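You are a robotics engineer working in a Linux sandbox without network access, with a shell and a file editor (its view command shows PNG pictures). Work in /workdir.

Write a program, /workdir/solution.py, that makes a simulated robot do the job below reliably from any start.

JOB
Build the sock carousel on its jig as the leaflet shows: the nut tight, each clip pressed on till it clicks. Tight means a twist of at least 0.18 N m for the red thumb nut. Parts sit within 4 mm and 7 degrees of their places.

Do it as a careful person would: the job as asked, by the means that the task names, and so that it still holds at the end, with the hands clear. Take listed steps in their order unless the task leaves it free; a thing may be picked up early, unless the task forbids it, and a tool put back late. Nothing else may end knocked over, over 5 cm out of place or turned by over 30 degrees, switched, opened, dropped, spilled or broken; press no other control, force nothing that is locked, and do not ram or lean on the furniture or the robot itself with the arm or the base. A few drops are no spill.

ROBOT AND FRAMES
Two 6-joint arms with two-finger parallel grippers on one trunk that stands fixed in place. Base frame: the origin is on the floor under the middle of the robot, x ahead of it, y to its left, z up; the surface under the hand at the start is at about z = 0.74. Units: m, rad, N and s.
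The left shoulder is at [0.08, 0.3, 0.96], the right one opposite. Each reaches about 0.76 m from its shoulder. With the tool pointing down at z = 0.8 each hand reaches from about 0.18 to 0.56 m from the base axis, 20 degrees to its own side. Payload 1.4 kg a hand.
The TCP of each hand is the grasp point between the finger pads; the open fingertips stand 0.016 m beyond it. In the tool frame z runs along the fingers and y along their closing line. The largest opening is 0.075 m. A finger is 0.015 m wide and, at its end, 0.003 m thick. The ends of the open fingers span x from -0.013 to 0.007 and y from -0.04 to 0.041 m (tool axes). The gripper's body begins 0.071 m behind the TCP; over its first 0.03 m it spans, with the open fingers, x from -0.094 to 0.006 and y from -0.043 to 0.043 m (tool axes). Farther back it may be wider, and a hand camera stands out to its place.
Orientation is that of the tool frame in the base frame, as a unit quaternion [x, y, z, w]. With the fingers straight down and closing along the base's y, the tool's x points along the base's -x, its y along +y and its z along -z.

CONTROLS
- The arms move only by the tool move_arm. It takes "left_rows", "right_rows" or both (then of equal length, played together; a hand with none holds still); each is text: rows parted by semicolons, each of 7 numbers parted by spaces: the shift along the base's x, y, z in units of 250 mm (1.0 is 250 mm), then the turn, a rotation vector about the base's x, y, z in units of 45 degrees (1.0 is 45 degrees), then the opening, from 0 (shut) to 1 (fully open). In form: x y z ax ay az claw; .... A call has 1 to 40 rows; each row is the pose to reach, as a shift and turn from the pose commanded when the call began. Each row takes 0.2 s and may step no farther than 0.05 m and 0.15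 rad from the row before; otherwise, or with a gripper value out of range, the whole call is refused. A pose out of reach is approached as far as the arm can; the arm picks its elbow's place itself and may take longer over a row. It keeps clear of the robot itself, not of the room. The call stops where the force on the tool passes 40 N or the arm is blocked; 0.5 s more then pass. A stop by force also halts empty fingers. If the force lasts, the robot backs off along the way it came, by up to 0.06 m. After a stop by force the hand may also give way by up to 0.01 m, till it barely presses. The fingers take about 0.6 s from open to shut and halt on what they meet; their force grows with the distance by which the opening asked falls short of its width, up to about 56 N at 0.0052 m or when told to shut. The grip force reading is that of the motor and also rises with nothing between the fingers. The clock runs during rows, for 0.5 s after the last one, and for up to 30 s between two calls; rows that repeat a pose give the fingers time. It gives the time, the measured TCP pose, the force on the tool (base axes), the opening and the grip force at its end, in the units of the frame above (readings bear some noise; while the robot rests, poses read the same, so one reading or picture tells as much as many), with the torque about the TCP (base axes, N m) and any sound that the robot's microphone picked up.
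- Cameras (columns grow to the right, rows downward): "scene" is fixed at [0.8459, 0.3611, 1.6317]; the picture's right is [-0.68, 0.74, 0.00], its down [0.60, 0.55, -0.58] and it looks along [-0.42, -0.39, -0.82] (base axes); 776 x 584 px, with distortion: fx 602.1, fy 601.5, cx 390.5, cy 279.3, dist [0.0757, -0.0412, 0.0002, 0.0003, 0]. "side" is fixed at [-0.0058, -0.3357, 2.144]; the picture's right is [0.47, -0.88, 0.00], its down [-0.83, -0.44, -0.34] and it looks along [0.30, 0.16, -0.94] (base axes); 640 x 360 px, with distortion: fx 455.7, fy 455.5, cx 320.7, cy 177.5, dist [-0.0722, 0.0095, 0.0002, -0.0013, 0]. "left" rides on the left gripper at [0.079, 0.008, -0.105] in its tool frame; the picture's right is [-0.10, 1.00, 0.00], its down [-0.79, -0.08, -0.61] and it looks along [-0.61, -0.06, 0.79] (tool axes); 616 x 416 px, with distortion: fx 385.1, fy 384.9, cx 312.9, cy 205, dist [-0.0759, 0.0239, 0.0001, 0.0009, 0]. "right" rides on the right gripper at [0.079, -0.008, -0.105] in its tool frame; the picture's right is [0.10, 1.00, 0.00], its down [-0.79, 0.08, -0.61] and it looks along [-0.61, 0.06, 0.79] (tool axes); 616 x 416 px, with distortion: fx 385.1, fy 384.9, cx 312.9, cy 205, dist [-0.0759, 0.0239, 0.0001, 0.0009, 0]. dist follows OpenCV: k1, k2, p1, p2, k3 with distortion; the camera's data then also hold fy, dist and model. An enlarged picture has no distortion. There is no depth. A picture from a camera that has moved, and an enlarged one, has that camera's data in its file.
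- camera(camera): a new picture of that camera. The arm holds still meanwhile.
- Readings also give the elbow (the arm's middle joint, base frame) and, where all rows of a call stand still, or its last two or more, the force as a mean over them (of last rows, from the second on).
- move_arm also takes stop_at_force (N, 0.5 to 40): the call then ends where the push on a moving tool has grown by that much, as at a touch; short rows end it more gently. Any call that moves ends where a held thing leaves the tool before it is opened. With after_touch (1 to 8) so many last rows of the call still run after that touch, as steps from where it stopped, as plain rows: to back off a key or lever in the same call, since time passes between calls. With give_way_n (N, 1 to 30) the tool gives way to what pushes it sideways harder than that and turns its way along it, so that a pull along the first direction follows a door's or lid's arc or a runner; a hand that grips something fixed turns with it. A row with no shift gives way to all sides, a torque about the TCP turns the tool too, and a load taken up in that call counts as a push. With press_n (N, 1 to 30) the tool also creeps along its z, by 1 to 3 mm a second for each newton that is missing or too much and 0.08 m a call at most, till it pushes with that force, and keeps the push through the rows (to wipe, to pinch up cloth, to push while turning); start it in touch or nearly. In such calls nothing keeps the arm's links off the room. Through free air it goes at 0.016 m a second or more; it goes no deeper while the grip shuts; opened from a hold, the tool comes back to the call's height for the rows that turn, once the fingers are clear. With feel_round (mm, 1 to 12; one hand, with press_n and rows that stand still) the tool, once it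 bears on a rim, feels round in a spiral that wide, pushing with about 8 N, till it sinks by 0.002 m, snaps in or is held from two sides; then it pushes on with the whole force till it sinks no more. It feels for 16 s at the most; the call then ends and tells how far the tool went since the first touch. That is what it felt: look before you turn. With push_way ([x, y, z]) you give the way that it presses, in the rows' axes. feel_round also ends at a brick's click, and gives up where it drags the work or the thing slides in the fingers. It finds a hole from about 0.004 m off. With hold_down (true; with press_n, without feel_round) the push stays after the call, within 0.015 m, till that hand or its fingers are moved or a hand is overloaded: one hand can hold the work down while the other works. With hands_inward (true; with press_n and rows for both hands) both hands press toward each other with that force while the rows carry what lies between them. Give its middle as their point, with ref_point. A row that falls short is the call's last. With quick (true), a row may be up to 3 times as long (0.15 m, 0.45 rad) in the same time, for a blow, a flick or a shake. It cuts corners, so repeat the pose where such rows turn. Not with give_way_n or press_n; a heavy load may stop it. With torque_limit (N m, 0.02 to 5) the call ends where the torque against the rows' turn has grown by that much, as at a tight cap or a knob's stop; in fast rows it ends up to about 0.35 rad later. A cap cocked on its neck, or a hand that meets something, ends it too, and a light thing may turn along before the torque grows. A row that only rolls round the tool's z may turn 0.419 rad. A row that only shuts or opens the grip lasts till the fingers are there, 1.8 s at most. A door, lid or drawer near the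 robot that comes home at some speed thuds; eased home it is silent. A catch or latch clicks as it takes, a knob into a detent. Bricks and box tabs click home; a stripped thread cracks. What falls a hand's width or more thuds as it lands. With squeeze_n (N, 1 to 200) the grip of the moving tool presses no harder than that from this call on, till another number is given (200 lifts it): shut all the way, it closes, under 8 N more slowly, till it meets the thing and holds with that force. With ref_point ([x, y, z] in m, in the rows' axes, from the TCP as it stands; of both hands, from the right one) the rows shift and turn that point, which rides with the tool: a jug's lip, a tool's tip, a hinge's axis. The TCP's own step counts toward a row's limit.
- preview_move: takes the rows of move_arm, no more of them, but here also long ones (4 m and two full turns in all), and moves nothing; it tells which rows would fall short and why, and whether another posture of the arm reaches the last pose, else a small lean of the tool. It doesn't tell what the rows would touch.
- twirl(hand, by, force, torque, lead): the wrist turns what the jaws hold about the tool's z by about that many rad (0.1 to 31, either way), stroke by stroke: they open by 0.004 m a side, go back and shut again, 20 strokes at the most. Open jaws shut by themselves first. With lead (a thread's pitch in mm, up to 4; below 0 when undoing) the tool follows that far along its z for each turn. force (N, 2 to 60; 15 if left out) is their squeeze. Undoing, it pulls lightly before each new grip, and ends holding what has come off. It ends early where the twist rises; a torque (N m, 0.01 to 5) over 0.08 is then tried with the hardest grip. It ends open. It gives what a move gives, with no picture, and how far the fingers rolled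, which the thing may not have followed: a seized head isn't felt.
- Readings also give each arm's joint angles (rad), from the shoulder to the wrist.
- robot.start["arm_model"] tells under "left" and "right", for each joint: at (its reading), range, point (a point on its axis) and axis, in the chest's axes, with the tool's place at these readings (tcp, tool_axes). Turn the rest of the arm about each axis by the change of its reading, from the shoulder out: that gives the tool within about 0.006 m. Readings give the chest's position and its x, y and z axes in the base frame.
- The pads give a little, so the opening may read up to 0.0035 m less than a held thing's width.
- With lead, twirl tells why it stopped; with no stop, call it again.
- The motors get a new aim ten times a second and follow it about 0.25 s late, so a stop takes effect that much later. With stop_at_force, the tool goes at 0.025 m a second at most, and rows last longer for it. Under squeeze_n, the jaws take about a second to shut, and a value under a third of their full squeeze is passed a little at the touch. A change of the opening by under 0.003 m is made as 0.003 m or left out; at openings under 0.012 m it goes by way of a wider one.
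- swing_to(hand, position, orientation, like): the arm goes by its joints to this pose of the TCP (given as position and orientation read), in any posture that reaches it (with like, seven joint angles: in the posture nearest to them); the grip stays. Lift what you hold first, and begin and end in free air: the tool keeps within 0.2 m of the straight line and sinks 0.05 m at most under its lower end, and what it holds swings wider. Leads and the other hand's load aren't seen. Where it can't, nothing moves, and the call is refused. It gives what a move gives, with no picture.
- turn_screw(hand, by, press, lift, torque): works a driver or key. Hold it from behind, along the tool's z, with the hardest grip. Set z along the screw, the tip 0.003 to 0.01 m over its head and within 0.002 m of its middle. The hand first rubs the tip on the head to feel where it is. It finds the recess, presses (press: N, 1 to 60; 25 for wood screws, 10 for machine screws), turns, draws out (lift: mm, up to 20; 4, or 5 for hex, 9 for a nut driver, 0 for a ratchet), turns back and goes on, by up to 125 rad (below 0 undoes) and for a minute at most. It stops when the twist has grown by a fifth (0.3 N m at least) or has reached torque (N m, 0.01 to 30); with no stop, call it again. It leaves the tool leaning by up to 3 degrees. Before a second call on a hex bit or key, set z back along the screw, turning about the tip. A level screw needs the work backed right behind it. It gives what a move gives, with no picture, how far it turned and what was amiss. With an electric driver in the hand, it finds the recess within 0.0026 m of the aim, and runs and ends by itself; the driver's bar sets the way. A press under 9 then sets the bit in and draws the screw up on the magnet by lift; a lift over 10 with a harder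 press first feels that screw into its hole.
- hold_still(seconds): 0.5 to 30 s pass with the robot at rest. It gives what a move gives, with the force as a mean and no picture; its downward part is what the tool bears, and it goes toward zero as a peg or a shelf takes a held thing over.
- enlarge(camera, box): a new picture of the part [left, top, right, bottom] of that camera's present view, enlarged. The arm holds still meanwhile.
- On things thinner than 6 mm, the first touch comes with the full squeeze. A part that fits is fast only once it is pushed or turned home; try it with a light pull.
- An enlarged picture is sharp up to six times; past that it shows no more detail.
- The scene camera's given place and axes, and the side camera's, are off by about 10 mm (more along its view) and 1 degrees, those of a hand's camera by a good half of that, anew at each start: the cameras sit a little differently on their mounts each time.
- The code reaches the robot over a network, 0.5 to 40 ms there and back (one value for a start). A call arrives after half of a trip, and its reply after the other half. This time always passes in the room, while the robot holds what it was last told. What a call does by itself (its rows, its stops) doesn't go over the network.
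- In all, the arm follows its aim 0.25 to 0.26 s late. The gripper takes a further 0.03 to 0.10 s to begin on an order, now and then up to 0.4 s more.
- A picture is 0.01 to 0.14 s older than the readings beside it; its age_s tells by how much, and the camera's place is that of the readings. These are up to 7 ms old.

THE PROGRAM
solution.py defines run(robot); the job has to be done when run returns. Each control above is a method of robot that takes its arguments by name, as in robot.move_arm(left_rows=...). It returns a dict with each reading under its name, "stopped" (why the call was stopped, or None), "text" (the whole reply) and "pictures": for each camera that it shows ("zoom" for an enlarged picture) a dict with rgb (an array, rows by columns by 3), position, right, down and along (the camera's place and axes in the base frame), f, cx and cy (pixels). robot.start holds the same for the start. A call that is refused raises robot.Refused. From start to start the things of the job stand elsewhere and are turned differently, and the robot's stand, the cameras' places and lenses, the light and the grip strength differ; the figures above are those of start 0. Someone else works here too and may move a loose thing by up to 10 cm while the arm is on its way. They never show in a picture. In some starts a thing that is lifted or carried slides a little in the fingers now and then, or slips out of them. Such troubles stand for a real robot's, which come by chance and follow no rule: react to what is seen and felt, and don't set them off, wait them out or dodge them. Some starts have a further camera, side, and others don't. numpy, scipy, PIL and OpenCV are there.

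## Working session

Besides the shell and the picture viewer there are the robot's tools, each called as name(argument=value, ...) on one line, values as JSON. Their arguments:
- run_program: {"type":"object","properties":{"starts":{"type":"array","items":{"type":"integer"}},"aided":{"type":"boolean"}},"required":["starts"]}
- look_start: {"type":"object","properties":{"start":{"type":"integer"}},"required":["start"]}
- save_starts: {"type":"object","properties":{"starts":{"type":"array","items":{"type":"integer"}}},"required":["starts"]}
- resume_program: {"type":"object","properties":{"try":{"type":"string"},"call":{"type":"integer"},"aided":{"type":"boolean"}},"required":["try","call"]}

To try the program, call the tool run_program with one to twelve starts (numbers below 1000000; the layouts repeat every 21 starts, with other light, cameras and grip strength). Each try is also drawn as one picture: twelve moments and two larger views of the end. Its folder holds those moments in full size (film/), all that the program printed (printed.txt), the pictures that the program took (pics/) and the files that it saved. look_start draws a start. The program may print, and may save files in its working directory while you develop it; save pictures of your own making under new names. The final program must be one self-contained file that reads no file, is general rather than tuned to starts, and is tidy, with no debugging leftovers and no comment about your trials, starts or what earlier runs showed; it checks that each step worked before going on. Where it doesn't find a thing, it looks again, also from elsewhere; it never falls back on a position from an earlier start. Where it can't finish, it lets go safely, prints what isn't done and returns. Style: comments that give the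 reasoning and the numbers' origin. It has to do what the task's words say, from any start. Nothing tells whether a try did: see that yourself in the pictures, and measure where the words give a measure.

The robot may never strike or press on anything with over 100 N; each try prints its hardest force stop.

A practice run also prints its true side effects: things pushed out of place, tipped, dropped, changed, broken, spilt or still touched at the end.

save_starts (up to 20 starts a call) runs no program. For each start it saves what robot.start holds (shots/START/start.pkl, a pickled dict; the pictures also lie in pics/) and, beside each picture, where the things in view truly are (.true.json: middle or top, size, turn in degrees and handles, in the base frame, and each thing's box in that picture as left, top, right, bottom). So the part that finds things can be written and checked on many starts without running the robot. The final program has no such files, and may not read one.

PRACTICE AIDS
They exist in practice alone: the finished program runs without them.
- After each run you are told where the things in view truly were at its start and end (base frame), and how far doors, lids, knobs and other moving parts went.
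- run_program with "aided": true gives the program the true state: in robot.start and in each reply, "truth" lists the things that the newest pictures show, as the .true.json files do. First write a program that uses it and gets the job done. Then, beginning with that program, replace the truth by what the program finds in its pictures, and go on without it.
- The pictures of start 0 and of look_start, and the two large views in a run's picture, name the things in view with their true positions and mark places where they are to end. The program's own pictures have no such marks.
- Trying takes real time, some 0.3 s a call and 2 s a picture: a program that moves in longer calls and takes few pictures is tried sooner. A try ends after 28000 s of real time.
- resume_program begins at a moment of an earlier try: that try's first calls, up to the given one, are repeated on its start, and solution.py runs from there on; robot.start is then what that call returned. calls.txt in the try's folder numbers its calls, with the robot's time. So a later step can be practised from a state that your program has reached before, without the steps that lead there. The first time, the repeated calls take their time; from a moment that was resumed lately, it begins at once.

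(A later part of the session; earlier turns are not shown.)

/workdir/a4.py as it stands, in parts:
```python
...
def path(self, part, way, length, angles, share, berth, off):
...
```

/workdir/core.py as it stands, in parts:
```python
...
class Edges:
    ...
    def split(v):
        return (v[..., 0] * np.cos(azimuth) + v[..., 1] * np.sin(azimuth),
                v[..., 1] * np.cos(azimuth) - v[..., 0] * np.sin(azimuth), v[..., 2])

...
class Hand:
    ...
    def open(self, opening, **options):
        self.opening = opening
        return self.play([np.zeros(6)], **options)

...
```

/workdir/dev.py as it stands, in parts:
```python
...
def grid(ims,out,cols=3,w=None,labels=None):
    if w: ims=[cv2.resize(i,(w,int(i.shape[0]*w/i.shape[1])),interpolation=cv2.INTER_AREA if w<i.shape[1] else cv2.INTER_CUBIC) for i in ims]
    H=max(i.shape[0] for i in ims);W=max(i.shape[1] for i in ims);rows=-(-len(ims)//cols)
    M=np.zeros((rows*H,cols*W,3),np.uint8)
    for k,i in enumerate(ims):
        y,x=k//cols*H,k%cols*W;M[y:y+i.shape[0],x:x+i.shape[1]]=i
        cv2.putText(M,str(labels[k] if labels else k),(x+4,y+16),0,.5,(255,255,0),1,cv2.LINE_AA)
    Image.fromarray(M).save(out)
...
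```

```bash
cd /workdir && cat src/75_parts.py; sed -n 1,140p src/45_things.py
```

```text
# ---------------------------------------------------------------- finding the parts

def colour_map(view, colour):
    """How surely each pixel has a part's colour, from 0 to 1. The limits lie midway between the
    parts' tints and those of the table and the wood, in light and in shadow."""
    light, red, yellow = view.tones.transpose(2, 0, 1)
    if colour == "green":
        return ramp(-red, 0.12, 0.26) * ramp(yellow, -0.15, -0.03)
    if colour == "blue":
        return ramp(-yellow, 0.12, 0.26) * ramp(-red, 0.08, 0.2)
    if colour == "red":
        return ramp(red - 0.6 * yellow, 0.22, 0.4)
    if colour == "yellow":
        return ramp(yellow - 1.25 * red, 0.25, 0.42) * ramp(red, -0.12, -0.02) * ramp(yellow, 0.3, 0.45)
    return ramp(-np.hypot(red, yellow), -0.3, -0.2) * ramp(light, 4.3, 4.7)


def silhouette(view, shape, place, grow=0):
    mask = np.zeros(view.rgb.shape[:2], np.uint8)
    for piece in shape.pieces:
        seen = apply(inv(view.pose) @ place, piece)
        if seen[:, 2].min() > 0.005:
            cv2.fillConvexPoly(mask, cv2.convexHull(np.clip(view.pixels(seen), -3e4, 3e4).round().astype(np.int32)), 1)
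    return cv2.dilate(mask, np.ones((2 * grow + 1, 2 * grow + 1), np.uint8)) > 0


def level_moves(kind, place):
    """A lattice of small shifts and turns of a part on a level top, in the part's own axes."""
    steps = np.arange(-9, 9.1, 1.5) * MM
    if kind.round or kind.stands(place):
        return grid_of(steps, steps, *[[0]] * 4) @ both(place)
    yaws = np.arange(-4, 5) * 2 * MM / (kind.high - kind.middle).max()
    along = rot(Z * heading(place[:3, :3] @ kind.length))
    return grid_of(np.arange(-13.5, 14, 1.5) * MM, steps[1:-1], [0], [0], [0], yaws) @ both(along.T @ place[:3, :3])


class Finder(Cell):
    """Keeps the list of parts in step with what the pictures show."""

    def on_jig(self, spots):
        return (spots[..., 2] > JIG_TOP - 20 * MM) & (np.linalg.norm((spots - self.jig[:3, 3])[..., :2], axis=-1) < 0.135)

    def support(self, spots, inset=0.0):
        """The height of what a thing lies on, at a spot or many."""
        on_board = np.all(np.abs(apply(inv(self.board), spots)[..., :2]) < BOARD.corners.max(axis=0)[:2] - inset, axis=-1)
        return np.where(self.on_jig(spots), JIG_TOP, TABLE + BOARD_TOP * MM * on_board)

    def uneven(self, spot):
        """Whether a part with its middle here could lean on the board's edge, on a peg or on an arm."""
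        x, y, _ = apply(inv(self.board), spot)
        return abs(x) < 0.175 and abs(y) < 0.094 or self.on_jig(spot)

    def screens(self, view):
        """The big things that may hide a part from a camera, in the room's frame; the jig comes first."""
        things = [(RIM, self.jig), (STAND, self.jig), (LEAFLET, self.leaflet), (SHELF, np.eye(4))]
        if view.camera in SIDE:
            things.append((hand_shape(view.opening), view.pose @ inv(self.calibration.mount(view.camera))))
        return things

    def fit_part(self, view, kind, guess, spread, schedule, without=(), roam=False):
        """Lays a part on the edges of a view. spread is given for a shift and a turn about its
        middle, in the guess's own axes. Returns its place and how well it fits, from 0 to 1."""
        centre, back, eye = guess @ pose(kind.middle), pose(-kind.middle), inv(view.pose)
        blockers = self.blockers(view, without) + [(RIM, eye @ self.jig, 1 * MM)] * int(centre[2, 3] < JIG_TOP - 20 * MM)
        target = (view, kind.shape, lambda x: eye @ centre @ twist(x) @ back, blockers)
        if roam:
            centre = centre @ twist(search_edges([target], level_moves(kind, guess), 1.5 * MM))
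        if not kind.round and not kind.stands(guess):
            # The long edges tell nothing about the place along them: that is searched for.
            centre = centre @ twist(fit_edges([target], spread, schedule[:2], spacing=3.0)[0])
            centre = centre @ twist(search_edges([target], np.outer(np.arange(-14, 15) * MM, np.r_[kind.length, 0, 0, 0]), MM))
            schedule = schedule[1:]
        x, _, (score,) = fit_edges([target], spread, schedule, spacing=3.0)
        place = centre @ twist(x) @ back
        return place, score + self.evidence(view, kind, place)

    def evidence(self, view, kind, place):
        """What the faces of a part add to the score of its edges."""
        if kind is ARM:
            # An arm's two ends differ in little else than the hole, which is darker than all round it by
            # 0.7 or more; a peg's shaded side is so by 0.55 at most.
            points = apply(place, np.array([(x, y, ARM_TOP) for x, y in ((0, 0), (6, 0), (-6, 0), (0, 5.3), (0, -5.3))]) * MM)
            if place[2, 2] < 0.8 or not self.in_sight(view, points, 2).all():
                return 0.0
            light = sample(view.tones, view.project(points)[:, None])[:, 0, 0]
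            return 0.2 * float(ramp(light[1:].min() - light[0], 0.45, 0.75)) - 0.1
        total, eye = 0.0, unit(apply(inv(place), view.pose[:3, 3]) - kind.middle)
        for normal, across, sign in ((X, Y, -1), (Y, X, 1)) if kind in CLIPS else ():
            # A clip's flat faces are plain, while its sides show the gap between the jaws.
            grid = grid_of(np.linspace(0.33, 0.8, 12) * kind.high[2], np.linspace(-0.5, 0.5, 9) * kind.high[0])
            points = apply(place, grid[:, :1] * Z + grid[:, 1:] * across + np.sign(eye @ normal) * normal * 0.88 * kind.high[0])
            rows = self.in_sight(view, points, 2).reshape(12, 9).all(axis=1)
            if rows.sum() > 3:
                tones = sample(view.tones, view.project(points).reshape(12, 9, 2)[rows])
                busy = ramp(np.median(np.linalg.norm(np.ptp(tones, axis=1), axis=1)), 0.12, 0.4)
                total += 0.08 * sign * (2 * busy - 1) * ramp(abs(eye @ normal), 0.25, 0.5)
        return float(total)

    def propped(self, view, kind, place):
        """The ways in which a part that looks like this may lie on or against something 12 mm high,
        as the board and the arms are: level or pitched, and nearer or farther along the line of sight."""
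        middle = apply(place, kind.middle)
        ray, length = unit(middle - view.pose[:3, 3]), place[:3, :3] @ kind.length
        ground = (JIG_TOP if self.on_jig(middle) else TABLE) + apply(kind.rests[0], kind.middle)[2]
        poses = [(0, 0), (6, 0), (12, 0)] + [(rise, way * pitch) for rise, pitch in ((6, 12), (9, 24), (16, 12)) for way in (1, -1) if kind in CLIPS]
        for rise, pitch in poses:
            # Turned about this axis, its length keeps its direction in the picture.
            axis = unit(np.cross(ray, length))
            axes = min((rot(axis * a) @ place[:3, :3] for a in np.arange(-45, 46) * DEG),
                       key=lambda axes: abs((axes @ kind.length)[2] - np.sin(pitch * DEG)))
            level = kind.levelled(pose(rotation=axes))[:3, :3]
            axes = level if kind.round else rot(np.cross(level @ kind.length, axes @ kind.length)) @ level
            yield pose(middle + ray * (ground + rise * MM - middle[2]) / min(ray[2], -0.3), axes) @ pose(-kind.middle)

    def grounded(self, view, kind, place):
        """A part's size in a picture tells its distance only to some 5 mm. This slides it along the
        line of sight to the nearest place where it touches what is under it."""
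        ray, slides = unit(apply(place, kind.middle) - view.pose[:3, 3]), np.arange(-8, 14, 0.5) * MM
        points = apply(place, kind.balls[:, :3]) + slides[:, None, None] * ray
        above = (points[..., 2] - self.support(points, 2.5 * MM)).min(axis=1)
        return pose(ray * slides[np.argmin((above / (1.5 * MM)) ** 2 + (slides / (5 * MM)) ** 2)]) @ place

    def resting_spread(self, kind, place, height=1.2):
        """How far a fit may take a part from a resting place, in the part's axes."""
        leaning = not kind.stands(place) and self.uneven(apply(place, kind.middle))
        room = np.diag([4 * MM, 4 * MM, (5 if leaning else height) * MM] + [(8 if leaning else 0.7) * DEG] * 2 + [(0.01 if kind.round else 10) * DEG]) ** 2
        return both(place.T) @ room @ both(place)

    def colour_share(self, view, kind, place, colours=None):
        """The share of a part's body that is in sight, and how much of that has its colour."""
        points = apply(place, kind.body)
        shown = self.in_sight(view, points, 3)
        colours = colour_map(view, kind.colour).astype(np.float32) if colours is None else colours
        return shown.mean(), sample(colours, view.project(points[shown])[:, None]).mean() if shown.any() else 0.0

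    def settle_on(self, view, kind, spot, yaw):
        """The resting place near a spot and heading, either way round, that fits a view best."""
        fits = []
        for rest in kind.rests:
            for flip in (0,) if kind.round else (0, np.pi):
                guess = pose((*spot[:2], self.support(spot)), rot(Z * (yaw + flip))) @ rest
                fits.append(self.fit_part(view, kind, guess, self.resting_spread(kind, guess), view.reaches(spot, (4, 2.5, 1.2, 0))))
        if kind in CLIPS and self.tight:
            # Clips stand only where they have been stood up, so that takes a clearly better fit.
            middle = view.on_level(view.project(spot + apply(kind.rests[0], kind.middle)[2] * Z), self.support(spot) + kind.middle[2])
            for angle in np.arange(0, 180, 45) * DEG:
                guess = pose(middle, rot(Z * angle)) @ pose(-kind.middle)
                place, score = self.fit_part(view, kind, guess, self.resting_spread(kind, guess), view.reaches(spot, (4, 2.5, 1.2, 0)), roam=True)
                fits.append((place, score - 0.1))
        place, score = max(fits, key=lambda fit: fit[1])
        return self.grounded(view, kind, place) if self.uneven(spot) else place, score

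    def blob_guesses(self, view, kind, colours, unknown):
        """Spots and headings at which a part's body would cover its colour best, blob by blob."""
        count, labels, stats, centres = cv2.connectedComponentsWithStats((colours > 0.5).astype(np.uint8))
        height = apply(kind.rests[0], kind.middle)[2]
        flat = apply(kind.rests[0], kind.body)
        length, width = np.ptp(apply(kind.rests[0], kind.shape.corners), axis=0)[:2] / 2
        around = np.array([(x, y * (width + 5 * MM), height) for x in np.linspace(-length, length, 8) for y in (1, -1)]
                          + [(x * (length + 4 * MM), y * width / 2, height) for x in (1, -1) for y in (-1, -0.3, 0.3, 1)])
        for k in 1 + np.argsort(-stats[1:, 4]):
            spot = view.on_level(centres[k], JIG_TOP + height)
            high = norm((spot - self.jig[:3, 3])[:2]) < 0.126
            spot = spot if high else view.on_level(centres[k], TABLE + height)
            scale = view.f / norm(spot - view.pose[:3, 3])
            if view.rays(centres[k])[2] > -0.4 or not self.on_table(spot) or stats[k, 4] < 1.1 * length * width * scale ** 2:
                continue
            pixels = np.argwhere(labels == k)[:, ::-1]
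            spots = view.on_level(pixels[self.random.integers(len(pixels), size=250)], self.support(spot) + height) - height * Z
            best, maybe = None, colours + 0.5 * unknown[int(high)]
            for yaw in [0] if kind.round else np.arange(0, 180, 5) * DEG:
                inner, outer = (view.project(spots[:, None] + p @ rot(Z * yaw).T) for p in (flat, around))
                score = sample(maybe, inner).mean(axis=1) - 0.6 * sample(colours, outer).mean(axis=1)
                if best is None or score.max() > best[0]:
                    best = score.max(), spots[score.argmax()], yaw
            if best[0] > 0.4:
                yield best[1:]

    def disc_guesses(self, view, colours):
        """The white disc hardly stands out from the table; its dark hole does."""
        cell = 1.5 * MM
        xs, ys = np.arange(-0.26, 0.4, cell), np.arange(-0.65, 0.7, cell)
        spots = apply(self.table, grid_of(xs, ys, [12 * MM])).reshape(len(xs), len(ys), 3)
        uv = np.clip(view.project(spots), -9, 9999)
        light, plain = sample(view.tones, uv)[..., 0], (sample(colours, uv) * view.inside(uv)).astype(np.float32)
        radius = np.hypot(*np.mgrid[-16:17, -16:17]) * cell / MM

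        def mean(image, inner, outer):
            ring = ((radius >= inner) & (radius < outer)).astype(np.float32)
            return cv2.filter2D(image, -1, ring / ring.sum())

        score = (mean(light, 6.5, 10.5) - mean(light, 0, 3.5)) * (mean(plain, 7, 22) > 0.85)
        for _ in range(3):
            i, j = np.unravel_index(score.argmax(), score.shape)
            if score[i, j] > 0.12 and self.in_sight(view, spots[i, j][None])[0]:
                yield spots[i, j] - 12 * MM * Z, 0.0
            score[max(i - 12, 0):i + 13, max(j - 12, 0):j + 13] = 0

    def observe(self, view):
        """Drops the loose parts that a view shows to be gone, finds anew those that it shows
        better than any view before, and adds those that are new."""
        masks = [silhouette(view, shape, place, 2) for shape, place in self.screens(view)]
        hidden = np.any(masks[2:], axis=0)
        for kind in KINDS:
            if len(self.fitted(kind)) == kind.count:
                continue
            colours = (colour_map(view, kind.colour) * ~hidden).astype(np.float32)
            # An arm's flat top mirrors the lamps, and from a brightness of about 180 on it shows no colour.
            glare = (ramp(view.tones[..., 0], np.log(170), np.log(200)) * (1 - colours) * (kind is ARM)).astype(np.float32)
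            # What can't be seen of a part on the table, and of one on the jig.
            unknown = [np.maximum(mask * (1 - colours), glare).astype(np.float32) for mask in (np.any(masks, axis=0), hidden)]
            doubted = []
            for part in self.loose(kind):
                distance = norm(part.middle - view.pose[:3, 3])
                shown, colour = self.colour_share(view, kind, part.place, colours)
                if shown > 0.5 and distance < 0.6 and (colour < 0.3 or shown ** 2 * view.f / distance > 1.1 * part.sharp):
                    self.parts.remove(part)
                    doubted.append((part, colour))
            for part in self.parts:
                if part.kind is kind:
                    colours[silhouette(view, kind.shape, part.place, 3)] = 0
            found = []
            for _ in range(3):
                guesses = self.disc_guesses(view, colours) if kind is DISC else self.blob_guesses(view, kind, colours, unknown)
                added = [part for part in (self.add_part(view, kind, colours + 0.5 * glare, *guess) for guess in guesses) if part]
                for part in added:
                    colours[silhouette(view, kind.shape, part.place, 3)] = 0
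                found += added
                if not added or kind.count == 1:
                    break
            for part, colour in doubted:
                self.reconsider(view, part, colour, found)
< truncated lines 235-242 >
...)]
        if rival := min(rivals, key=lambda other: norm(other.middle - part.middle), default=None):
            found.remove(rival)
            self.parts[self.parts.index(rival)] = part
            part.place, part.sharp = (place, part.sharp) if score > rival.score + 0.04 else (rival.place, rival.sharp)
        elif (score > 0.35 or colour > 0.3 and kind is not DISC) and not self.overlaps(part, self.parts):
            self.parts.append(part)

    @staticmethod
    def overlaps(part, others):
        """Whether a part would fill the same room as another of its kind."""
        body = apply(part.place, part.kind.body)
        return any((solid.distance(body) < 1 * MM).mean() > 0.2 for other in others if other.kind is part.kind for solid in other.solids())

    def add_part(self, view, kind, colours, spot, yaw):
        distance = norm(spot - view.pose[:3, 3])
        if distance > 0.62:
            return None
        place, score = self.settle_on(view, kind, spot, yaw)
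        part = Part(kind, place)
        shown, colour = self.colour_share(view, kind, place, colours)
        if self.overlaps(part, self.parts) or shown < (0.3 if kind is ARM else 0.55) or colour < 0.55 or score < 0.25:
            return None
        part.sharp, part.score = shown ** 2 * view.f / distance, score
        self.parts.append(part)
        return part

    def loose(self, kind):
        held = [hand.held for hand in self.hands.values()]
        return [part for part in self.parts if part.kind is kind and not part.fitted and part not in held]

    def fitted(self, kind):
        return [part for part in self.parts if part.kind is kind and part.fitted]

    def on_table(self, spot, margin=-0.02):
        x, y, _ = apply(inv(self.table), spot)
        return -0.235 + margin < x < 0.43 - margin and abs(y) < 0.7 - margin

    def in_sight(self, view, spots, border=12):
        """Which spots a view shows, with no finger, jig, leaflet or shelf before them."""
        shown = view.inside(view.project(spots), border) & (apply(inv(view.pose), spots)[:, 2] > 0.05)
        for shape, place in self.screens(view):
            shown[shown] = ~shape.hides(apply(inv(place), view.pose[:3, 3]), apply(inv(place), spots[shown]), 1 * MM)
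        return shown

    # ------------------------------------------------------------ looking about

    def outlook(self, hand, q, opening=0.0):
        """The view, without a picture, that a hand's camera would have in a posture."""
        view = copy.copy(hand.any_view)
        view.q, view.opening, view.pose = q, opening, self.calibration.tool(hand.name, q) @ self.calibration.mount(hand.name)
        return view

    def outlooks(self, hand, aims, distances, each):
        """Views to be had from free postures in which a hand's camera looks at one of the aims."""
        postures = np.vstack([self.viewpoints(hand, aim, distances, 12 * each)[:each] for aim in aims])
        if len(postures):
            postures = postures[self.room_at(hand, postures, hand_balls(hand.name, 0), self.obstacles()) > 0.035]
        return [self.outlook(hand, q) for q in postures]

    def look_from(self, view):
        hand = self.hands[view.camera]
        self.reopen(hand, 0.0)
        self.travel(hand, view.q, 30 * MM)
        return hand.look()

    def spots(self, xs, ys):
        """Spots 2 cm apart, in a part of the table's frame, where something could lie in view."""
        spots = apply(self.table, grid_of(np.arange(*xs, 0.02), np.arange(*ys, 0.02), [6 * MM]))
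        spots[np.linalg.norm((spots - self.jig[:3, 3])[:, :2], axis=1) < 0.12, 2] = JIG_TOP + 6 * MM
        ahead, aside, _ = apply(inv(self.leaflet), spots).T
        return spots[((ahead < 0) | (np.abs(aside) > 0.22)) & ((spots[:, 0] > 0.15) | (np.abs(spots[:, 1]) > 0.44))]

    def tour(self, spots, weights=1.0):
        """Yields pictures that look down on the spots from about 0.35 m, till all are seen."""
        views = [view for hand in self.hands.values()
                 for view in self.outlooks(hand, spots[self.random.integers(len(spots), size=50)], (0.3, 0.45), 3)]
        for view in views:
            rays = spots - view.pose[:3, 3]
            distance = np.linalg.norm(rays, axis=1)
            view.shown = self.in_sight(view, spots, 25) & (distance < 0.56) & (-rays[:, 2] > 0.62 * distance)
        todo = np.ones(len(spots), bool)
        while views := [view for view in views if (view.shown & todo).sum() >= 5]:
            view = max(views, key=lambda v: ((v.shown & todo) * weights).sum() / (2 + np.abs(v.q - self.hands[v.camera].q).max()))
            yield self.look_from(view)
            todo &= ~view.shown

    def close_up(self, points, landmarks=None):
        """A picture from above, and from near by, that shows as many of the points as can be."""
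        middle = points.mean(axis=0)
        views = [view for hand in self.hands.values() for view in self.outlooks(hand, [middle], (0.2, 0.42), 60)]
        if not views:
            raise Trouble("a place can't be looked at")

        def worth(view):
            ray = middle - view.pose[:3, 3]
            return (8 * self.in_sight(view, points).mean() + (landmarks is not None and self.in_sight(view, landmarks).mean())
                    - 3 * unit(ray)[2] - 2 * norm(ray) - 0.2 * np.abs(view.q - self.hands[view.camera].q).max())

        return self.look_from(max(views, key=worth))

    def survey(self):
        """Calibrates both arms on the jig, and finds all that lies round it."""
        self.locate_jig()
        for hand in sorted(self.hands.values(), key=lambda hand: norm(arm_base(hand.name) - self.jig[:3, 3])):
            self.calibrate(hand)
            self.travel(hand, self.PARKED)
        fixed = self.fixed_views()
        for view in fixed:
            self.sight_jig(view)
        for view in fixed:
            view.pose = self.calibration.camera(view)
        self.place_board(fixed)
        self.leaflet = find_leaflet(fixed, self.table)
        views = list(self.tour(self.spots((-0.23, 0.32), (-0.48, 0.57))))
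        self.place_board(fixed + views)
        self.trace("fixed", fixed[0], [(LEAFLET, self.leaflet), (BOARD, self.board), (RIM, self.jig)], self.jig[:3, 3] / MM, (inv(self.table) @ self.board)[:2, 3] / MM)
        while views:
            self.observe(views.pop(0))
        self.hub = self.jig

    def search(self, kind, radius, wanted):
        """Looks about, first round the place where a part was last seen, till that many of its kind are known."""
        spots = self.spots((-0.23, 0.43), (-0.68, 0.69))
        distances = np.linalg.norm((spots - self.last_seen)[:, :2], axis=1)
        near = distances < max(radius, np.sort(distances)[50])
        views = self.tour(spots[near], 0.02 + np.exp(-(distances[near] / 0.15) ** 2))
        while sum(part.kind is kind for part in self.parts) < wanted and (view := next(views, None)):
            self.observe(view)

    def find(self, kind):
        for _ in range(3):
            if not self.loose(kind):
                self.search(kind, np.inf, len(self.fitted(kind)) + 1)
        if not self.loose(kind):
            raise Lacking(f"no further {kind.name} is to be found")


# ---------------------------------------------------------------- the things, measured from pictures (mm)

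TABLE = 0.74
JIG_TOP = TABLE + 80 * MM
SLOT_TURN = 72 * DEG
PIN_RADIUS, PIN_TOP, STUD_TOP = 21.0, 9.0, 33.0
# How far the hub can turn clockwise in the jig's key.
HUB_STOP = -3.5 * DEG

# The jig's frame: the origin in the middle of the hub's plate, x along one of its five slots.
HUB = Shape([post(30, -7.5, 0, n=40), post(3.9, 0, STUD_TOP, chamfer=1)]
            + [apply(turn(Z, k * SLOT_TURN), post(3, 0, PIN_TOP, PIN_RADIUS, n=16)) for k in range(5)]
            + [apply(turn(Z, (k + 0.5) * SLOT_TURN), prism([(14, 0), (29.8, 10.4), (29.8, -10.4)], 0, 5.6))
               for k in range(5)])
# The rim's edges are chamfered, and show 2 mm below its top.
RIM = Shape([post(128.2, -10.4, -2, n=96)], [(circle(65.9, -2, n=64), Z)])
STAND = Shape([post(100, -80, -10)])
SHELF = Shape([block(-90, 165, -437, 437, 817, 880)])

# The leaflet's frame: the origin under the middle of its lower edge, x away from the reader.
LEAFLET_LEAN = turn(Y, 30 * DEG)
LEAFLET = Shape([apply(shift(z=8 * MM) @ LEAFLET_LEAN, block(0, 3, -210, 210, 0, 305))])
BOARD_TOP = 12.0
BOARD = Shape([block(-145, 145, -64, 64, 0, BOARD_TOP)])


def fingers(opening, top=5):
    """Both fingers in the tool's frame, down to their top-th section. A section gives its z, the
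    x of the back edge, and the y of the inner face and of the outer face in front and behind."""
    sections = [(15, -4.5, 0.1, 2.8, 2.8), (2.4, -17.9, 0.4, 5, 4.5), (-12, -26.7, 0.7, 7.6, 7.7),
                (-27.2, -37.4, 1, 13.9, 14.6), (-46, -70, 1.3, 21.8, 18.4), (-56, -94, 1.5, 25.5, 22)][:top + 1]
    rings = [[(6.2, inner, z), (6.2, front, z), (back, inner, z), (back, behind, z)]
             for z, back, inner, front, behind in sections]
    return [(np.array(a + b) * MM + Y * opening / 2) * [1, side, 1] for side in (1, -1) for a, b in zip(rings, rings[1:])]


@functools.lru_cache(maxsize=None)
def hand_shape_mm(opening):
    return Shape(fingers(opening * MM) + [block(-94, 10, -65, 65, -100, -54)])


def hand_shape(opening):
    """The fingers and the gripper's front, as they stand in the way of their own camera."""
    return hand_shape_mm(round(opening / MM))


class Solid:
    """A box, or a cylinder along its z, that the robot keeps clear of. Sizes are in mm."""

    def __init__(self, place, low, high, cylinder=False):
        low, high = np.array(low) * MM, np.array(high) * MM
        self.place, self.half, self.cylinder = place @ pose((low + high) / 2), (high - low) / 2, cylinder

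    def at(self, place):
        return Solid(place @ self.place, -self.half / MM, self.half / MM, self.cylinder)

    def distance(self, points):
        p = np.abs((points - self.place[:3, 3]) @ self.place[:3, :3])
        if self.cylinder:
            a, b = np.hypot(p[..., 0], p[..., 1]) - self.half[0], p[..., 2] - self.half[2]
            return np.hypot(np.maximum(a, 0), np.maximum(b, 0)) + np.minimum(np.maximum(a, b), 0)
        a, b, c = np.moveaxis(p - self.half, -1, 0)
        outside = np.sqrt(np.maximum(a, 0) ** 2 + np.maximum(b, 0) ** 2 + np.maximum(c, 0) ** 2)
        return outside + np.minimum(np.maximum(np.maximum(a, b), c), 0)


def solid_box(x0, x1, y0, y1, z0, z1):
    return Solid(np.eye(4), (x0, y0, z0), (x1, y1, z1))


def solid_post(radius, z0, z1, x=0.0, y=0.0):
    return Solid(np.eye(4), (x - radius, y - radius, z0), (x + radius, y + radius, z1), True)


TINT = {"green": np.array([0, -1, 0]), "red": np.array([0, 1, -0.4]), "yellow": np.array([0, -0.6, 0.8]), "blue": np.array([0, -0.4, -0.9])}


class Kind:
    """A kind of part. Its origin is the lower mouth of its hole, with z up as it is fitted."""

    def __init__(self, name, colour, count, shape, solids, rests):
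        self.name, self.colour, self.count, self.shape, self.solids = name, colour, count, shape, solids
        self.low, self.high = shape.corners.min(axis=0), shape.corners.max(axis=0)
        self.middle = (self.low + self.high) / 2
        # Balls that stand for the part when it is carried: its corners, and points along its edges.
        ends = shape.corners[shape.edges]
        points = (ends[:, :1] + np.linspace(0, 1, 16)[:, None] * (ends[:, 1:] - ends[:, :1])).reshape(-1, 3)
        points = points[np.unique((points / (6 * MM)).round(), axis=0, return_index=True)[1]]
        self.balls = np.c_[points, np.zeros(len(points))]
        # Points spread through its body, where a picture has to show its colour.
        cloud = grid_of(*(np.linspace(a, b, max(5, int((b - a) / (3 * MM))) + 2)[1:-1] for a, b in zip(self.low, self.high)))
        inside = np.any([(cloud @ p[:, :3].T + p[:, 3]).max(axis=1) < -1 * MM for p in shape.planes], axis=0)
        self.body = cloud[inside][np.random.default_rng(0).permutation(inside.sum())[:60]]
        # The ways it can rest on a level top: its middle over the origin, its length along x.
        self.rests = []
        for rest in rests:
            rest = rest @ pose(-self.middle)
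            self.rests.append(shift(z=-apply(rest, shape.corners)[:, 2].min()) @ rest)
        self.length = np.eye(3)[np.argmax(self.high - self.low)]
        self.round = self.high[0] - self.low[0] == self.high[1] - self.low[1] > self.high[2]

    def stands(self, place):
        return abs(place[2, :3] @ self.length) > 0.85

    def nearest_rest(self, place):
        return min(self.rests, key=lambda rest: norm(np.abs(rest[2, :3]) - np.abs(place[2, :3])))

    def levelled(self, place):
        """The place turned about the part's middle into the nearest way of resting."""
        ups = [Z] + [rest[2, :3] * [side, side, 1] for rest in self.rests for side in (1, -1)]
        up = max(ups, key=lambda up: up @ place[2, :3])
        return place @ pose(self.middle) @ turn(unit(np.cross(up, place[2, :3])), angle_between(up, place[2, :3])) @ pose(-self.middle)


def clip_kind(colour, length, socket, hole, half_width, sections):
    body = np.array([(a * half, b * half_width, z) for a in (1, -1) for b in (1, -1) for z, half in sections]) * MM
    shape = Shape([post(socket, 0, 9.9, n=24), body], [(circle(hole, 0), -Z)], TINT[colour])
    # Lying, it rests on its socket and near the tip of its jaws.
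    return Kind(colour + " clip", colour, 5, shape,
                [solid_post(socket, 0, 10), solid_box(-sections[0][1], sections[0][1], -half_width, half_width, 10, length)],
                [turn(Y, 93 * DEG), turn(Y, 91 * DEG) @ turn(Z, 90 * DEG)])


# An arm's head, round its hole, is a little higher than its bar.
ARM_TOP, HEAD_TOP = 11.2, 12.0
INNER_PEG, OUTER_PEG, PEG_TOP = 51.4, 102.6, 20.0
ARM = Kind("arm", "green", 5,
           Shape([block(-8.5, 115.5, -6.95, 6.95, 0, ARM_TOP), post(2.5, ARM_TOP, PEG_TOP, INNER_PEG, n=16, chamfer=1),
                  post(3.5, ARM_TOP, PEG_TOP, OUTER_PEG, n=16, chamfer=1)],
                 [(circle(3.65, ARM_TOP), Z), (circle(3.65, 0), -Z), (np.array([(9.1, -6.5, ARM_TOP), (9.1, 6.5, ARM_TOP)]) * MM, Z)], TINT["green"]),
           [solid_box(-9, 115, -7, 7, 0, ARM_TOP), solid_post(2.5, ARM_TOP, 20, INNER_PEG), solid_post(3.5, ARM_TOP, 20, OUTER_PEG)],
           [np.eye(4)])
DISC = Kind("clamp disc", "white", 1, Shape([post(27.7, 0, 4, n=40), post(12.8, 4, 12, n=32)], [(circle(4.6, 12), Z), (circle(4.6, 0), -Z)]),
            [solid_post(28, 0, 4), solid_post(13, 4, 12)], [np.eye(4)])
NUT = Kind("thumb nut", "red", 1, Shape([post(7.6, 0, 6, n=24), post(14, 6, 16, n=32)], [(circle(4.2, 16), Z), (circle(4.2, 0), -Z)], TINT["red"]),
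           [solid_post(7.6, 0, 6), solid_post(14, 6, 16)], [np.eye(4)])
# A clip's x stands on its two flat faces; the sections give its z and half its thickness there.
YELLOW = clip_kind("yellow", 47, 6.5, 2.65, 5.85, [(12.9, 6.05), (39.6, 5.0), (47, 2.35)])
```

```bash
cd /workdir && cat > pm.py <<'E'
# python pm.py RUNDIR a b cols w [out]
from dev import *
import glob,os,sys
d,a,b,cols,w=sys.argv[1],*map(int,sys.argv[2:6])
f=[p for p in sorted(glob.glob(f'runs/{d}/pics/*.png'),key=lambda p:int(os.path.basename(p).split('_')[0])) if a<=int(os.path.basename(p).split('_')[0])<=b]
ims=[np.array(Image.open(p).convert('RGB')) for p in f]
ims=[cv2.resize(i,None,fx=min(w/i.shape[1],.72*w/i.shape[0]),fy=min(w/i.shape[1],.72*w/i.shape[0]),interpolation=cv2.INTER_AREA) for i in ims]
grid(ims,sys.argv[6] if len(sys.argv)>6 else 'v/a.png',cols,None,[os.path.basename(p)[:-4] for p in f]);print(len(f))
E
awk '$2>190 && $2<470' runs/046_start499/calls.txt | awk 'NR%25==1'; awk '$2>120 && $2<340' runs/046_start526/calls.txt | awk 'NR%10==1'; ls runs/046_start499/pics | grep png | sort -n | awk -F_ '$1>100 && $1<420' | tr '\n' ' '; echo;  ls runs/046_start526/pics | grep png | sort -n | awk -F_ '$1<260' | tr '\n' ' '
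```

```text
92 190.3 s move_arm
117 225.8 s move_arm
142 265.6 s camera
167 299.0 s move_arm
192 332.6 s move_arm
217 368.3 s move_arm
242 397.9 s move_arm
267 431.6 s move_arm
292 459.1 s move_arm
70 121.1 s move_arm
80 135.3 s camera
90 179.8 s move_arm
100 190.6 s move_arm
110 222.8 s move_arm
120 242.1 s move_arm
130 263.6 s camera
140 308.7 s move_arm
150 325.3 s move_arm
105_left.png 109_left.png 115_right.png 116_zoom.png 127_zoom.png 134_right.png 138_left.png 139_zoom.png 149_zoom.png 164_right.png 169_left.png 170_zoom.png 182_left.png 184_left.png 189_right.png 190_zoom.png 200_right.png 206_left.png 207_zoom.png 217_zoom.png 226_left.png 231_right.png 232_zoom.png 241_zoom.png 254_right.png 257_right.png 258_zoom.png 268_zoom.png 271_zoom.png 281_right.png 283_right.png 285_right.png 287_right.png 289_right.png 293_right.png 294_zoom.png 304_zoom.png 316_zoom.png 333_zoom.png 352_zoom.png 369_right.png 370_zoom.png 379_zoom.png 383_zoom.png 387_zoom.png 397_zoom.png 
000_left.png 000_right.png 000_scene.png 000_side.png 003_scene.png 004_side.png 007_left.png 012_left.png 016_left.png 018_left.png 021_left.png 023_left.png 026_left.png 028_left.png 032_right.png 036_right.png 040_right.png 042_right.png 044_right.png 047_right.png 049_right.png 051_right.png 055_scene.png 056_side.png 060_left.png 062_left.png 065_left.png 067_left.png 070_left.png 072_left.png 075_left.png 079_left.png 084_right.png 088_left.png 091_left.png 094_left.png 096_left.png 098_left.png 101_left.png 103_left.png 108_right.png 109_zoom.png 117_zoom.png 129_left.png 130_zoom.png 135_right.png 139_left.png 141_left.png 147_right.png 151_left.png 154_left.png 157_left.png 158_zoom.png 162_left.png 165_left.png 167_left.png 169_left.png 173_right.png 176_left.png 178_left.png 180_left.png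 184_right.png 185_zoom.png 188_left.png 189_zoom.png 193_left.png 194_zoom.png 200_zoom.png 209_zoom.png 219_left.png 220_zoom.png 222_left.png 223_zoom.png 227_left.png 228_zoom.png 234_zoom.png 243_zoom.png 252_left.png 253_zoom.png 257_right.png 258_zoom.png 
```

```bash
cd /workdir && export OMP_NUM_THREADS=1; python pm.py 046_start499 134 294 6 330 v/a.png; python pm.py 046_start526 103 194 5 380 v/b.png; sed -n '253,400p' src/80_plan.py
```

```text
31
28
    def table_stops(self, part, rest=None):
        """Places on the table where a part can be laid."""
        kind, solids = part.kind, self.obstacles([part])[1:]
        rest = kind.nearest_rest(part.place) if rest is None else rest
        spots = self.random.permutation(self.open_spots(solids))[:40]
        stops = np.array([on_table(x, y, yaw) @ rest for x, y, _ in spots for yaw in np.arange(0, 360, 30) * DEG]).reshape(-1, 4, 4)
        return stops[clearance(carried(stops, kind.balls), solids) > 0.022]

    def rim_stops(self, part):
        """Free places on the jig's rim, between the arms, where a clip can be stood up."""
        stops = np.array([self.jig @ turn(Z, (k + 0.5) * SLOT_TURN + aside * DEG) @ shift(r * MM) @ turn(Z, yaw * DEG)
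                          for k in range(5) for r, aside in ((112, -10), (112, 10), (88, 0)) for yaw in range(0, 360, 15)])
        others = [s for other in self.parts if other is not part for s in other.solids()]
        return stops[clearance(carried(stops, part.kind.balls), others) > 12 * MM]

    def shoves(self, part):
        """The pushes, of up to 80 mm, that have a free way and bring a part nearer to the open table:
        for each its direction (three numbers), its length and what it gains."""
        solids, lengths = self.obstacles([part])[1:], np.arange(0, 81, 10) * MM
        spots = self.open_spots(solids)
        for way in (rot(Z * a * DEG) @ X for a in range(0, 360, 20)):
            room = clearance(carried(np.array([pose(way * length) @ part.place for length in lengths]), part.kind.balls), solids)
            length = lengths[np.argmin(np.r_[room > min(room[0], 8 * MM) - 1 * MM, False]) - 1]
            before, after = (np.linalg.norm(spots - part.middle - way * d, axis=1).min(initial=1.0) for d in (0, length))
            if length > 15 * MM and (before - after > 0.3 * length or after < 0.03):
                yield *way, length, before - after

    @staticmethod
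    def shove_path(part, way, length, nose, angles, share, berth):
        """The poses of a nose, given by its balls, from above the start of a push to above its end. It comes
        down a berth away from the part, and meets it at a share of the way from its middle to its end."""
        kind = part.kind
        spots = apply(part.place, kind.middle + share * kind.length * (kind.high - kind.middle)) - np.outer(np.arange(0, 130, 2) * MM, way)
        beside = (np.abs(apply(inv(part.place), spots) - kind.middle) > kind.high - kind.middle).any(axis=1)
        spot, floor = spots[beside.argmax()] - berth * way, apply(part.place, kind.balls[:, :3])[:, 2].min()
        axes = rot(Z * angles[0]) @ rot(Y * angles[1]) @ rot(Z * angles[2]) @ DOWN
        start = pose((*spot[:2], floor + 3 * MM - (nose[:, :3] @ axes[2] - nose[:, 3]).min()), axes)
        middle, end = (pose(way * s * (berth - 5 * MM + length)) @ start for s in (0.5, 1))
        return [backed(start, HOVER), backed(start, 12 * MM), start, middle, end, backed(end, HOVER)]

    def plan_shove(self, part, hand, shoves, berths=(5 * MM, 35 * MM), shares=(-0.8, 0, 0.8), grip=None, cover=with_margin):
        """A plan to push a part with the fingertips, or with an arm held by this grip; either reaches where a
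        grasp has no room. Such places are narrow, so the best of some random tries are varied till they fit.
        berths gives the least and the most berth; shares the first, the best and the last place along the part."""
        solids, back, balls = self.obstacles([part]), inv(nose_of(grip)), cover(hand_balls(hand.name, 0))
        if grip is not None:
            # A degree's turn in the fingers moves an arm's free end by 2 mm.
            balls = np.vstack([cover(hand_balls(hand.name, 2 * ARM.high[1])), carried(grip, ARM.balls) + [0, 0, 0, 2 * MM]])
        nose = carried(back, balls)
        nose = nose[np.linalg.norm(nose[:, :3], axis=1) < 25 * MM]
        # A try: which push, the share of its length, three angles of the nose, the place along the part, the berth.
        low, high = np.array([(0, len(shoves) - 0.01), (0.3, 1), (-4, 4), (0, 70 * DEG), (-4, 4), shares[::2], berths]).T
        tries = self.random.uniform(low, high, (3000, 7))
        for spread in (0.08, 0.05, 0.03, 0.02, 0.01, 0.005, 0.003):
            pushes, some = shoves[tries[:, 0].astype(int)], balls[::4] if spread > 0.01 else balls
            noses = np.array([self.shove_path(part, push[:3], push[3] * t[1], nose, t[2:5], *t[5:]) for push, t in zip(pushes, tries)])
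            paths = noses @ back
            rooms = np.minimum(self.rooms_for(hand, paths, some, solids).min(axis=1), clearance(carried(paths[:, :3], some), part.solids()).min(axis=1))
            # A nose that leans over the part presses it down rather than along, and a push near its end only turns it.
            overhang = 2 * np.maximum(-(noses[:, 0, :3, 2] * pushes[:, :3]).sum(axis=1), 0)
            costs = (np.minimum(self.effort(hand, paths).max(axis=1), 9) + overhang + 2 * np.abs(tries[:, 5] - shares[1])
                     - pushes[:, 4] * tries[:, 1] / 0.03 + np.maximum(2.9 * MM - rooms, 0) / MM)
            best = np.argsort(costs)[:25]
            k, shifts = best[0], pushes[:, :3] * pushes[:, 3:4] * tries[:, 1:2]
            varied = tries[best] + spread * (high - low) * self.random.normal(size=(16, 25, 7))
            tries = np.vstack([tries[best], *np.clip(varied, low, high)])
        return SimpleNamespace(cost=costs[k] + (cover is bare), hand=hand, path=paths[k], shift=shifts[k]) if rooms[k] > 0 else None

    def plan_stick(self, part, hand, shoves, reach, side):
        """A plan to take a loose arm by one end, so that it can push a part. Its other end is to lie that far
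        beyond the fingers, on the camera's side (1) or on the other (-1)."""
        plans = []
        for arm in (arm for arm in self.loose(ARM) if arm is not part):
            grasps = [grasp for grasp in grasps_of(ARM, arm.place, True) if not grasp.swivel and not grasp.tilt
                      and (nose := nose_of(inv(grasp.tool)))[2, 3] > reach and nose[0, 3] * side > 0]
            plans.append(self.plan(arm, arm.place, [ARM.levelled(arm.place)], grasps=grasps, hands=[hand]))
        plan = cheapest(plans, 0)
        push = plan and self.plan_shove(part, hand, shoves, grip=inv(plan.grasp.tool))
        if not push:
            return None
        plan.cost = push.cost + plan.cost / 3
        return plan
```

```bash
cd /workdir && sed -n '1,/def fit_held/p' src/85_handle.py; sed -n 228,246p src/75_parts.py
```

```text
# ---------------------------------------------------------------- taking and putting

def lift(height):
    return np.r_[0, 0, height, 0, 0, 0]


def likeliest(doubt, levels, misses, play):
    """Where to try a hole on its pin next, and at what height it will touch. doubt is the covariance
    of the aim; levels and misses are the heights and places at which it has landed so far."""
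    spots = grid_of(*[np.arange(-6, 6.1, 0.25) * MM] * 2)
    # The height at which it touches settles what the picture left open along its line of sight.
    gain = doubt[:2, 2] / (doubt[2, 2] + (0.6 * MM) ** 2) * bool(levels)
    level = np.percentile(levels, 75) if levels else 0.0
    off = spots - gain * level
    belief = (1 + np.einsum("ij,jk,ik->i", off, np.linalg.inv(doubt[:2, :2] - np.outer(gain, doubt[:2, 2])), off) / 4) ** -3
    for age, miss in enumerate(misses[::-1]):
        # Each tap may move the pin, so older misses count for less.
        belief *= 1 - 0.8 * 0.94 ** age * np.exp(-((spots - miss) ** 2).sum(axis=1) / (2 * play ** 2))
    return spots[cv2.GaussianBlur(belief.reshape(49, 49), (0, 0), 1.25 * play / (0.25 * MM)).argmax()], level


class Handler(Planner):

    def go(self, hand, tool):
        self.travel(hand, hand.joints_for(tool), 12 * MM)

    def pin_down(self, hand, part):
        """Finds a part's place exactly, and which way round it lies, in an enlarged picture.
        Tells whether it is there."""
        kind = part.kind
        view = hand.zoom(apply(part.place, kind.shape.corners), 10 * MM)
        turns = [np.eye(4)]
        if kind is ARM:
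            turns.append(turn(Z, np.pi))
        if kind in CLIPS:
            turns.append(turn(Z, np.pi / 2))
            if not kind.stands(part.place):
                turns += [turn(X if abs(part.place[2, 0]) > 0.7 else Y, np.pi) @ t for t in turns]
        guesses = [part.place @ pose(kind.middle) @ t @ pose(-kind.middle) for t in turns]
        if not kind.stands(part.place) and self.uneven(part.middle):
            guesses = [place for guess in guesses for place in self.propped(view, kind, guess)]
        elif not kind.stands(part.place) and kind in CLIPS:
            guesses = [on_table(*part.middle[:2], heading(guess[:3, 2])) @ kind.nearest_rest(guess) for guess in guesses]
        fits = [self.fit_part(view, kind, guess, self.resting_spread(kind, guess, 2), view.reaches(part.middle, (2, 1.5, 1, 0.7)), [part], True)
                for guess in guesses]
        part.place, score = max(fits, key=lambda fit: fit[1])
        if len(guesses) > len(turns) or kind.stands(part.place):
            part.place = self.grounded(view, kind, part.place)
        shown, colour = self.colour_share(view, kind, part.place)
        self.trace("pin", view, [(kind.shape, part.place)], np.reshape([f[1] * 100 for f in fits], (len(turns), -1)).max(axis=1).round(), shown, float(colour), part.middle / MM, (part.place[:3, :3] @ kind.length)[2] / DEG)
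        return score > 0.3 or kind is not DISC and score > 0.12 and colour > 0.6

    def inspect(self, view, part):
        """Looks for a part in a hand's newest picture. Tells whether it is there; if not, it is struck off."""
        self.observe(view)
        if part in self.parts and self.pin_down(self.hands[view.camera], part):
            part.sharp = np.inf
        elif part in self.parts:
            self.parts.remove(part)
        return part in self.parts

    def visit(self, part):
        """Finds a part anew, from the best place to see it."""
        part.sharp = np.inf if part.kind.stands(part.place) else 0.0
        view = self.close_up(apply(part.place, part.kind.body))
        if found := self.inspect(view, part):
            part.place = self.grounded(view, part.kind, part.place)
        return found

    def take(self, plan, from_above=False):
        """Looks at the part from close by, or else from above, and takes it as planned. Tells whether
        it lay as expected; if not, the list of parts has been brought up to date."""
        hand, part, grasp = plan.hand, plan.part, plan.grasp
        self.last_seen = part.middle
        hover = backed(plan.place @ grasp.before, HOVER)
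        # Where the rim or the shelf will hide the part from the taking hand, it is looked at beforehand.
        ahead = self.outlook(hand, hand.joints_for(hover), plan.opening)
        from_above |= self.in_sight(ahead, apply(part.place, part.kind.body)).mean() < (0.25 if part.kind is ARM else 0.45)
        if from_above and not self.visit(part):
            return False
        self.attempt = hand, plan.place @ grasp.before
        self.reopen(hand, plan.opening)
        self.go(hand, hover)
        if not from_above and not self.inspect(hand.look(), part):
            return False
        # The planned grasp serves as well on a part that is turned about its own axis of symmetry.
        turns = np.arange(0, 360, 3 if part.kind.round else 180 if part.kind in CLIPS else 360) * DEG
        part.place = min((part.place @ turn(Z, a) for a in turns), key=lambda place: norm(gap(plan.place, place)[3:]))
        tool = part.place @ grasp.before
        change, solids = gap(plan.place @ grasp.before, tool), self.obstacles([part])
        floor = apply(part.place, part.kind.shape.corners)[:, 2].min()
        tool[2, 3] += max(floor + 1.5 * MM - lowest_tip(tool, plan.opening), 0)
        if (norm(change[:3]) > 15 * MM or norm(change[3:]) > 10 * DEG
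                or self.room_for(hand, [backed(tool, d * HOVER) for d in (0, 0.3)], with_margin(hand.balls()), solids[1:]) < -1 * MM):
            part.place = shift(z=max(TABLE - floor, 0)) @ part.place
            return False
        hand.settle(backed(tool, 14 * MM), 3 * MM, tries=1)
        hand.settle(tool, 1.5 * MM, 4 * MM, tries=2)
        if abs(grasp.tilt) > 10 * DEG:
            # The upper finger gets past the part only if the lower one stays on the floor as it closes.
            hand.slide(lift(-(plan.opening - grasp.width) / 2 * abs(tool[2, 1]) - 2.5 * MM))
        hand.open(0)
        self.trace("take", None, gap(tool, hand.tool) / ([MM] * 3 + [DEG] * 3), hand.width, hand.reply[hand.name + "_gripper_force"], hand.force)
        if not max(grasp.width - 5 * MM, 1 * MM) < hand.width < grasp.span + 2.5 * MM:
            hand.open(plan.opening)
            hand.slide(hand.step_to(backed(tool, HOVER)))
            part.sharp, self.fumbles = 0.0, self.fumbles + 1
            raise Trouble("the fingers didn't close on the " + part.kind.name)
        self.fumbles = 0
        # The closing fingers square the part between them; only its place along them is open.
        off = inv(hand.tool) @ part.place @ grasp.before
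        hand.held, hand.grip = part, shift(x=off[0, 3], z=off[2, 3]) @ turn(Y, rotvec(off)[1]) @ inv(grasp.tool)
        hand.slide(np.r_[plan.out, 0, 0, 0], 0.015)
        return True

    def begin_push(self, plans):
        """Brings a hand to the start of the cheapest of the planned pushes, and returns that."""
        plan = cheapest(plans, -0.5)
        if plan is None:
            raise Trouble("there is no room for a push")
        hand, (above, near, start, *_) = plan.hand, plan.path
        self.trace("shove", None, hand.name, plan.cost, start[:3, 3] / MM, plan.shift / MM, start[:3, 2])
        self.attempt = hand, start
        self.reopen(hand, 0.0)
        self.go(hand, above)
        hand.settle(near, 2 * MM, tries=2)
        hand.settle(start, 1.5 * MM, 4 * MM, tries=2)
        return plan

    def shove(self, part):
        """Pushes a part that no hand can take toward the open table: with a loose arm for a stick, or else with the fingertips."""
        known = part.place
        # What was known of it may have been wrong.
        if not self.visit(part) or norm(apply(known, part.kind.middle) - part.middle) > 6 * MM:
            return
        shoves = np.array(list(self.shoves(part)))
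        if not len(shoves) or part.kind.stands(part.place) or self.on_jig(part.middle):
            raise Trouble(f"no {part.kind.name} can be reached")
        stick = cheapest((self.plan_stick(part, hand, shoves, reach, side)
                          for reach in (85 * MM, 65 * MM) for side in (-1, 1) for hand in self.hands.values()), -0.5)
        if stick:
            if not self.take(stick):
                return
            self.fit_held(stick.hand, stick.hand.zoom(apply(stick.hand.tool @ stick.hand.grip, ARM.shape.corners), 8 * MM))
            plans = (self.plan_shove(part, stick.hand, shoves, grip=stick.hand.grip) for _ in range(3))
        else:
            plans = (self.plan_shove(part, hand, shoves, cover=cover) for cover in (with_margin, bare) for hand in self.hands.values())
        plan = self.begin_push(plans)
        hand, (_, _, start, _, end, above) = plan.hand, plan.path
        hand.slide(hand.step_to(end @ inv(start) @ hand.tool), 6 * MM)
        self.trace("shoved", None, gap(end, hand.tool)[:3] / MM, hand.force)
        hand.slide(hand.step_to(above @ inv(end) @ hand.tool), 0.015)
        part.place, self.fumbles = pose(0.7 * plan.shift) @ part.place, 0
        if stick:
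            self.set_down(stick)
        self.last_seen = part.middle
        self.visit(part)

    def fit_held(self, hand, view):
                for part in added:
                    colours[silhouette(view, kind.shape, part.place, 3)] = 0
                found += added
                if not added or kind.count == 1:
                    break
            for part, colour in doubted:
                self.reconsider(view, part, colour, found)
        self.trace("seen", view, [(p.kind.shape, p.place) for p in self.parts], [len(self.loose(k)) for k in KINDS])

    def reconsider(self, view, part, colour, found):
        """Puts a doubted part back on the list if the view bears it out. Glare and deep shadow spoil its
        colour but not its edges; so those decide between its old place and that of a part just found there."""
        kind = part.kind
        place, score = self.fit_part(view, kind, part.place, self.resting_spread(kind, part.place), view.reaches(part.middle, (4, 2.5, 1.2, 0)))
        rivals = [other for other in found if norm(other.middle - part.middle) < 25 * MM or self.overlaps(part, [other])]
        if rival := min(rivals, key=lambda other: norm(other.middle - part.middle), default=None):
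            found.remove(rival)
            self.parts[self.parts.index(rival)] = part
            part.place, part.sharp = (place, part.sharp) if score > rival.score + 0.04 else (rival.place, rival.sharp)
```

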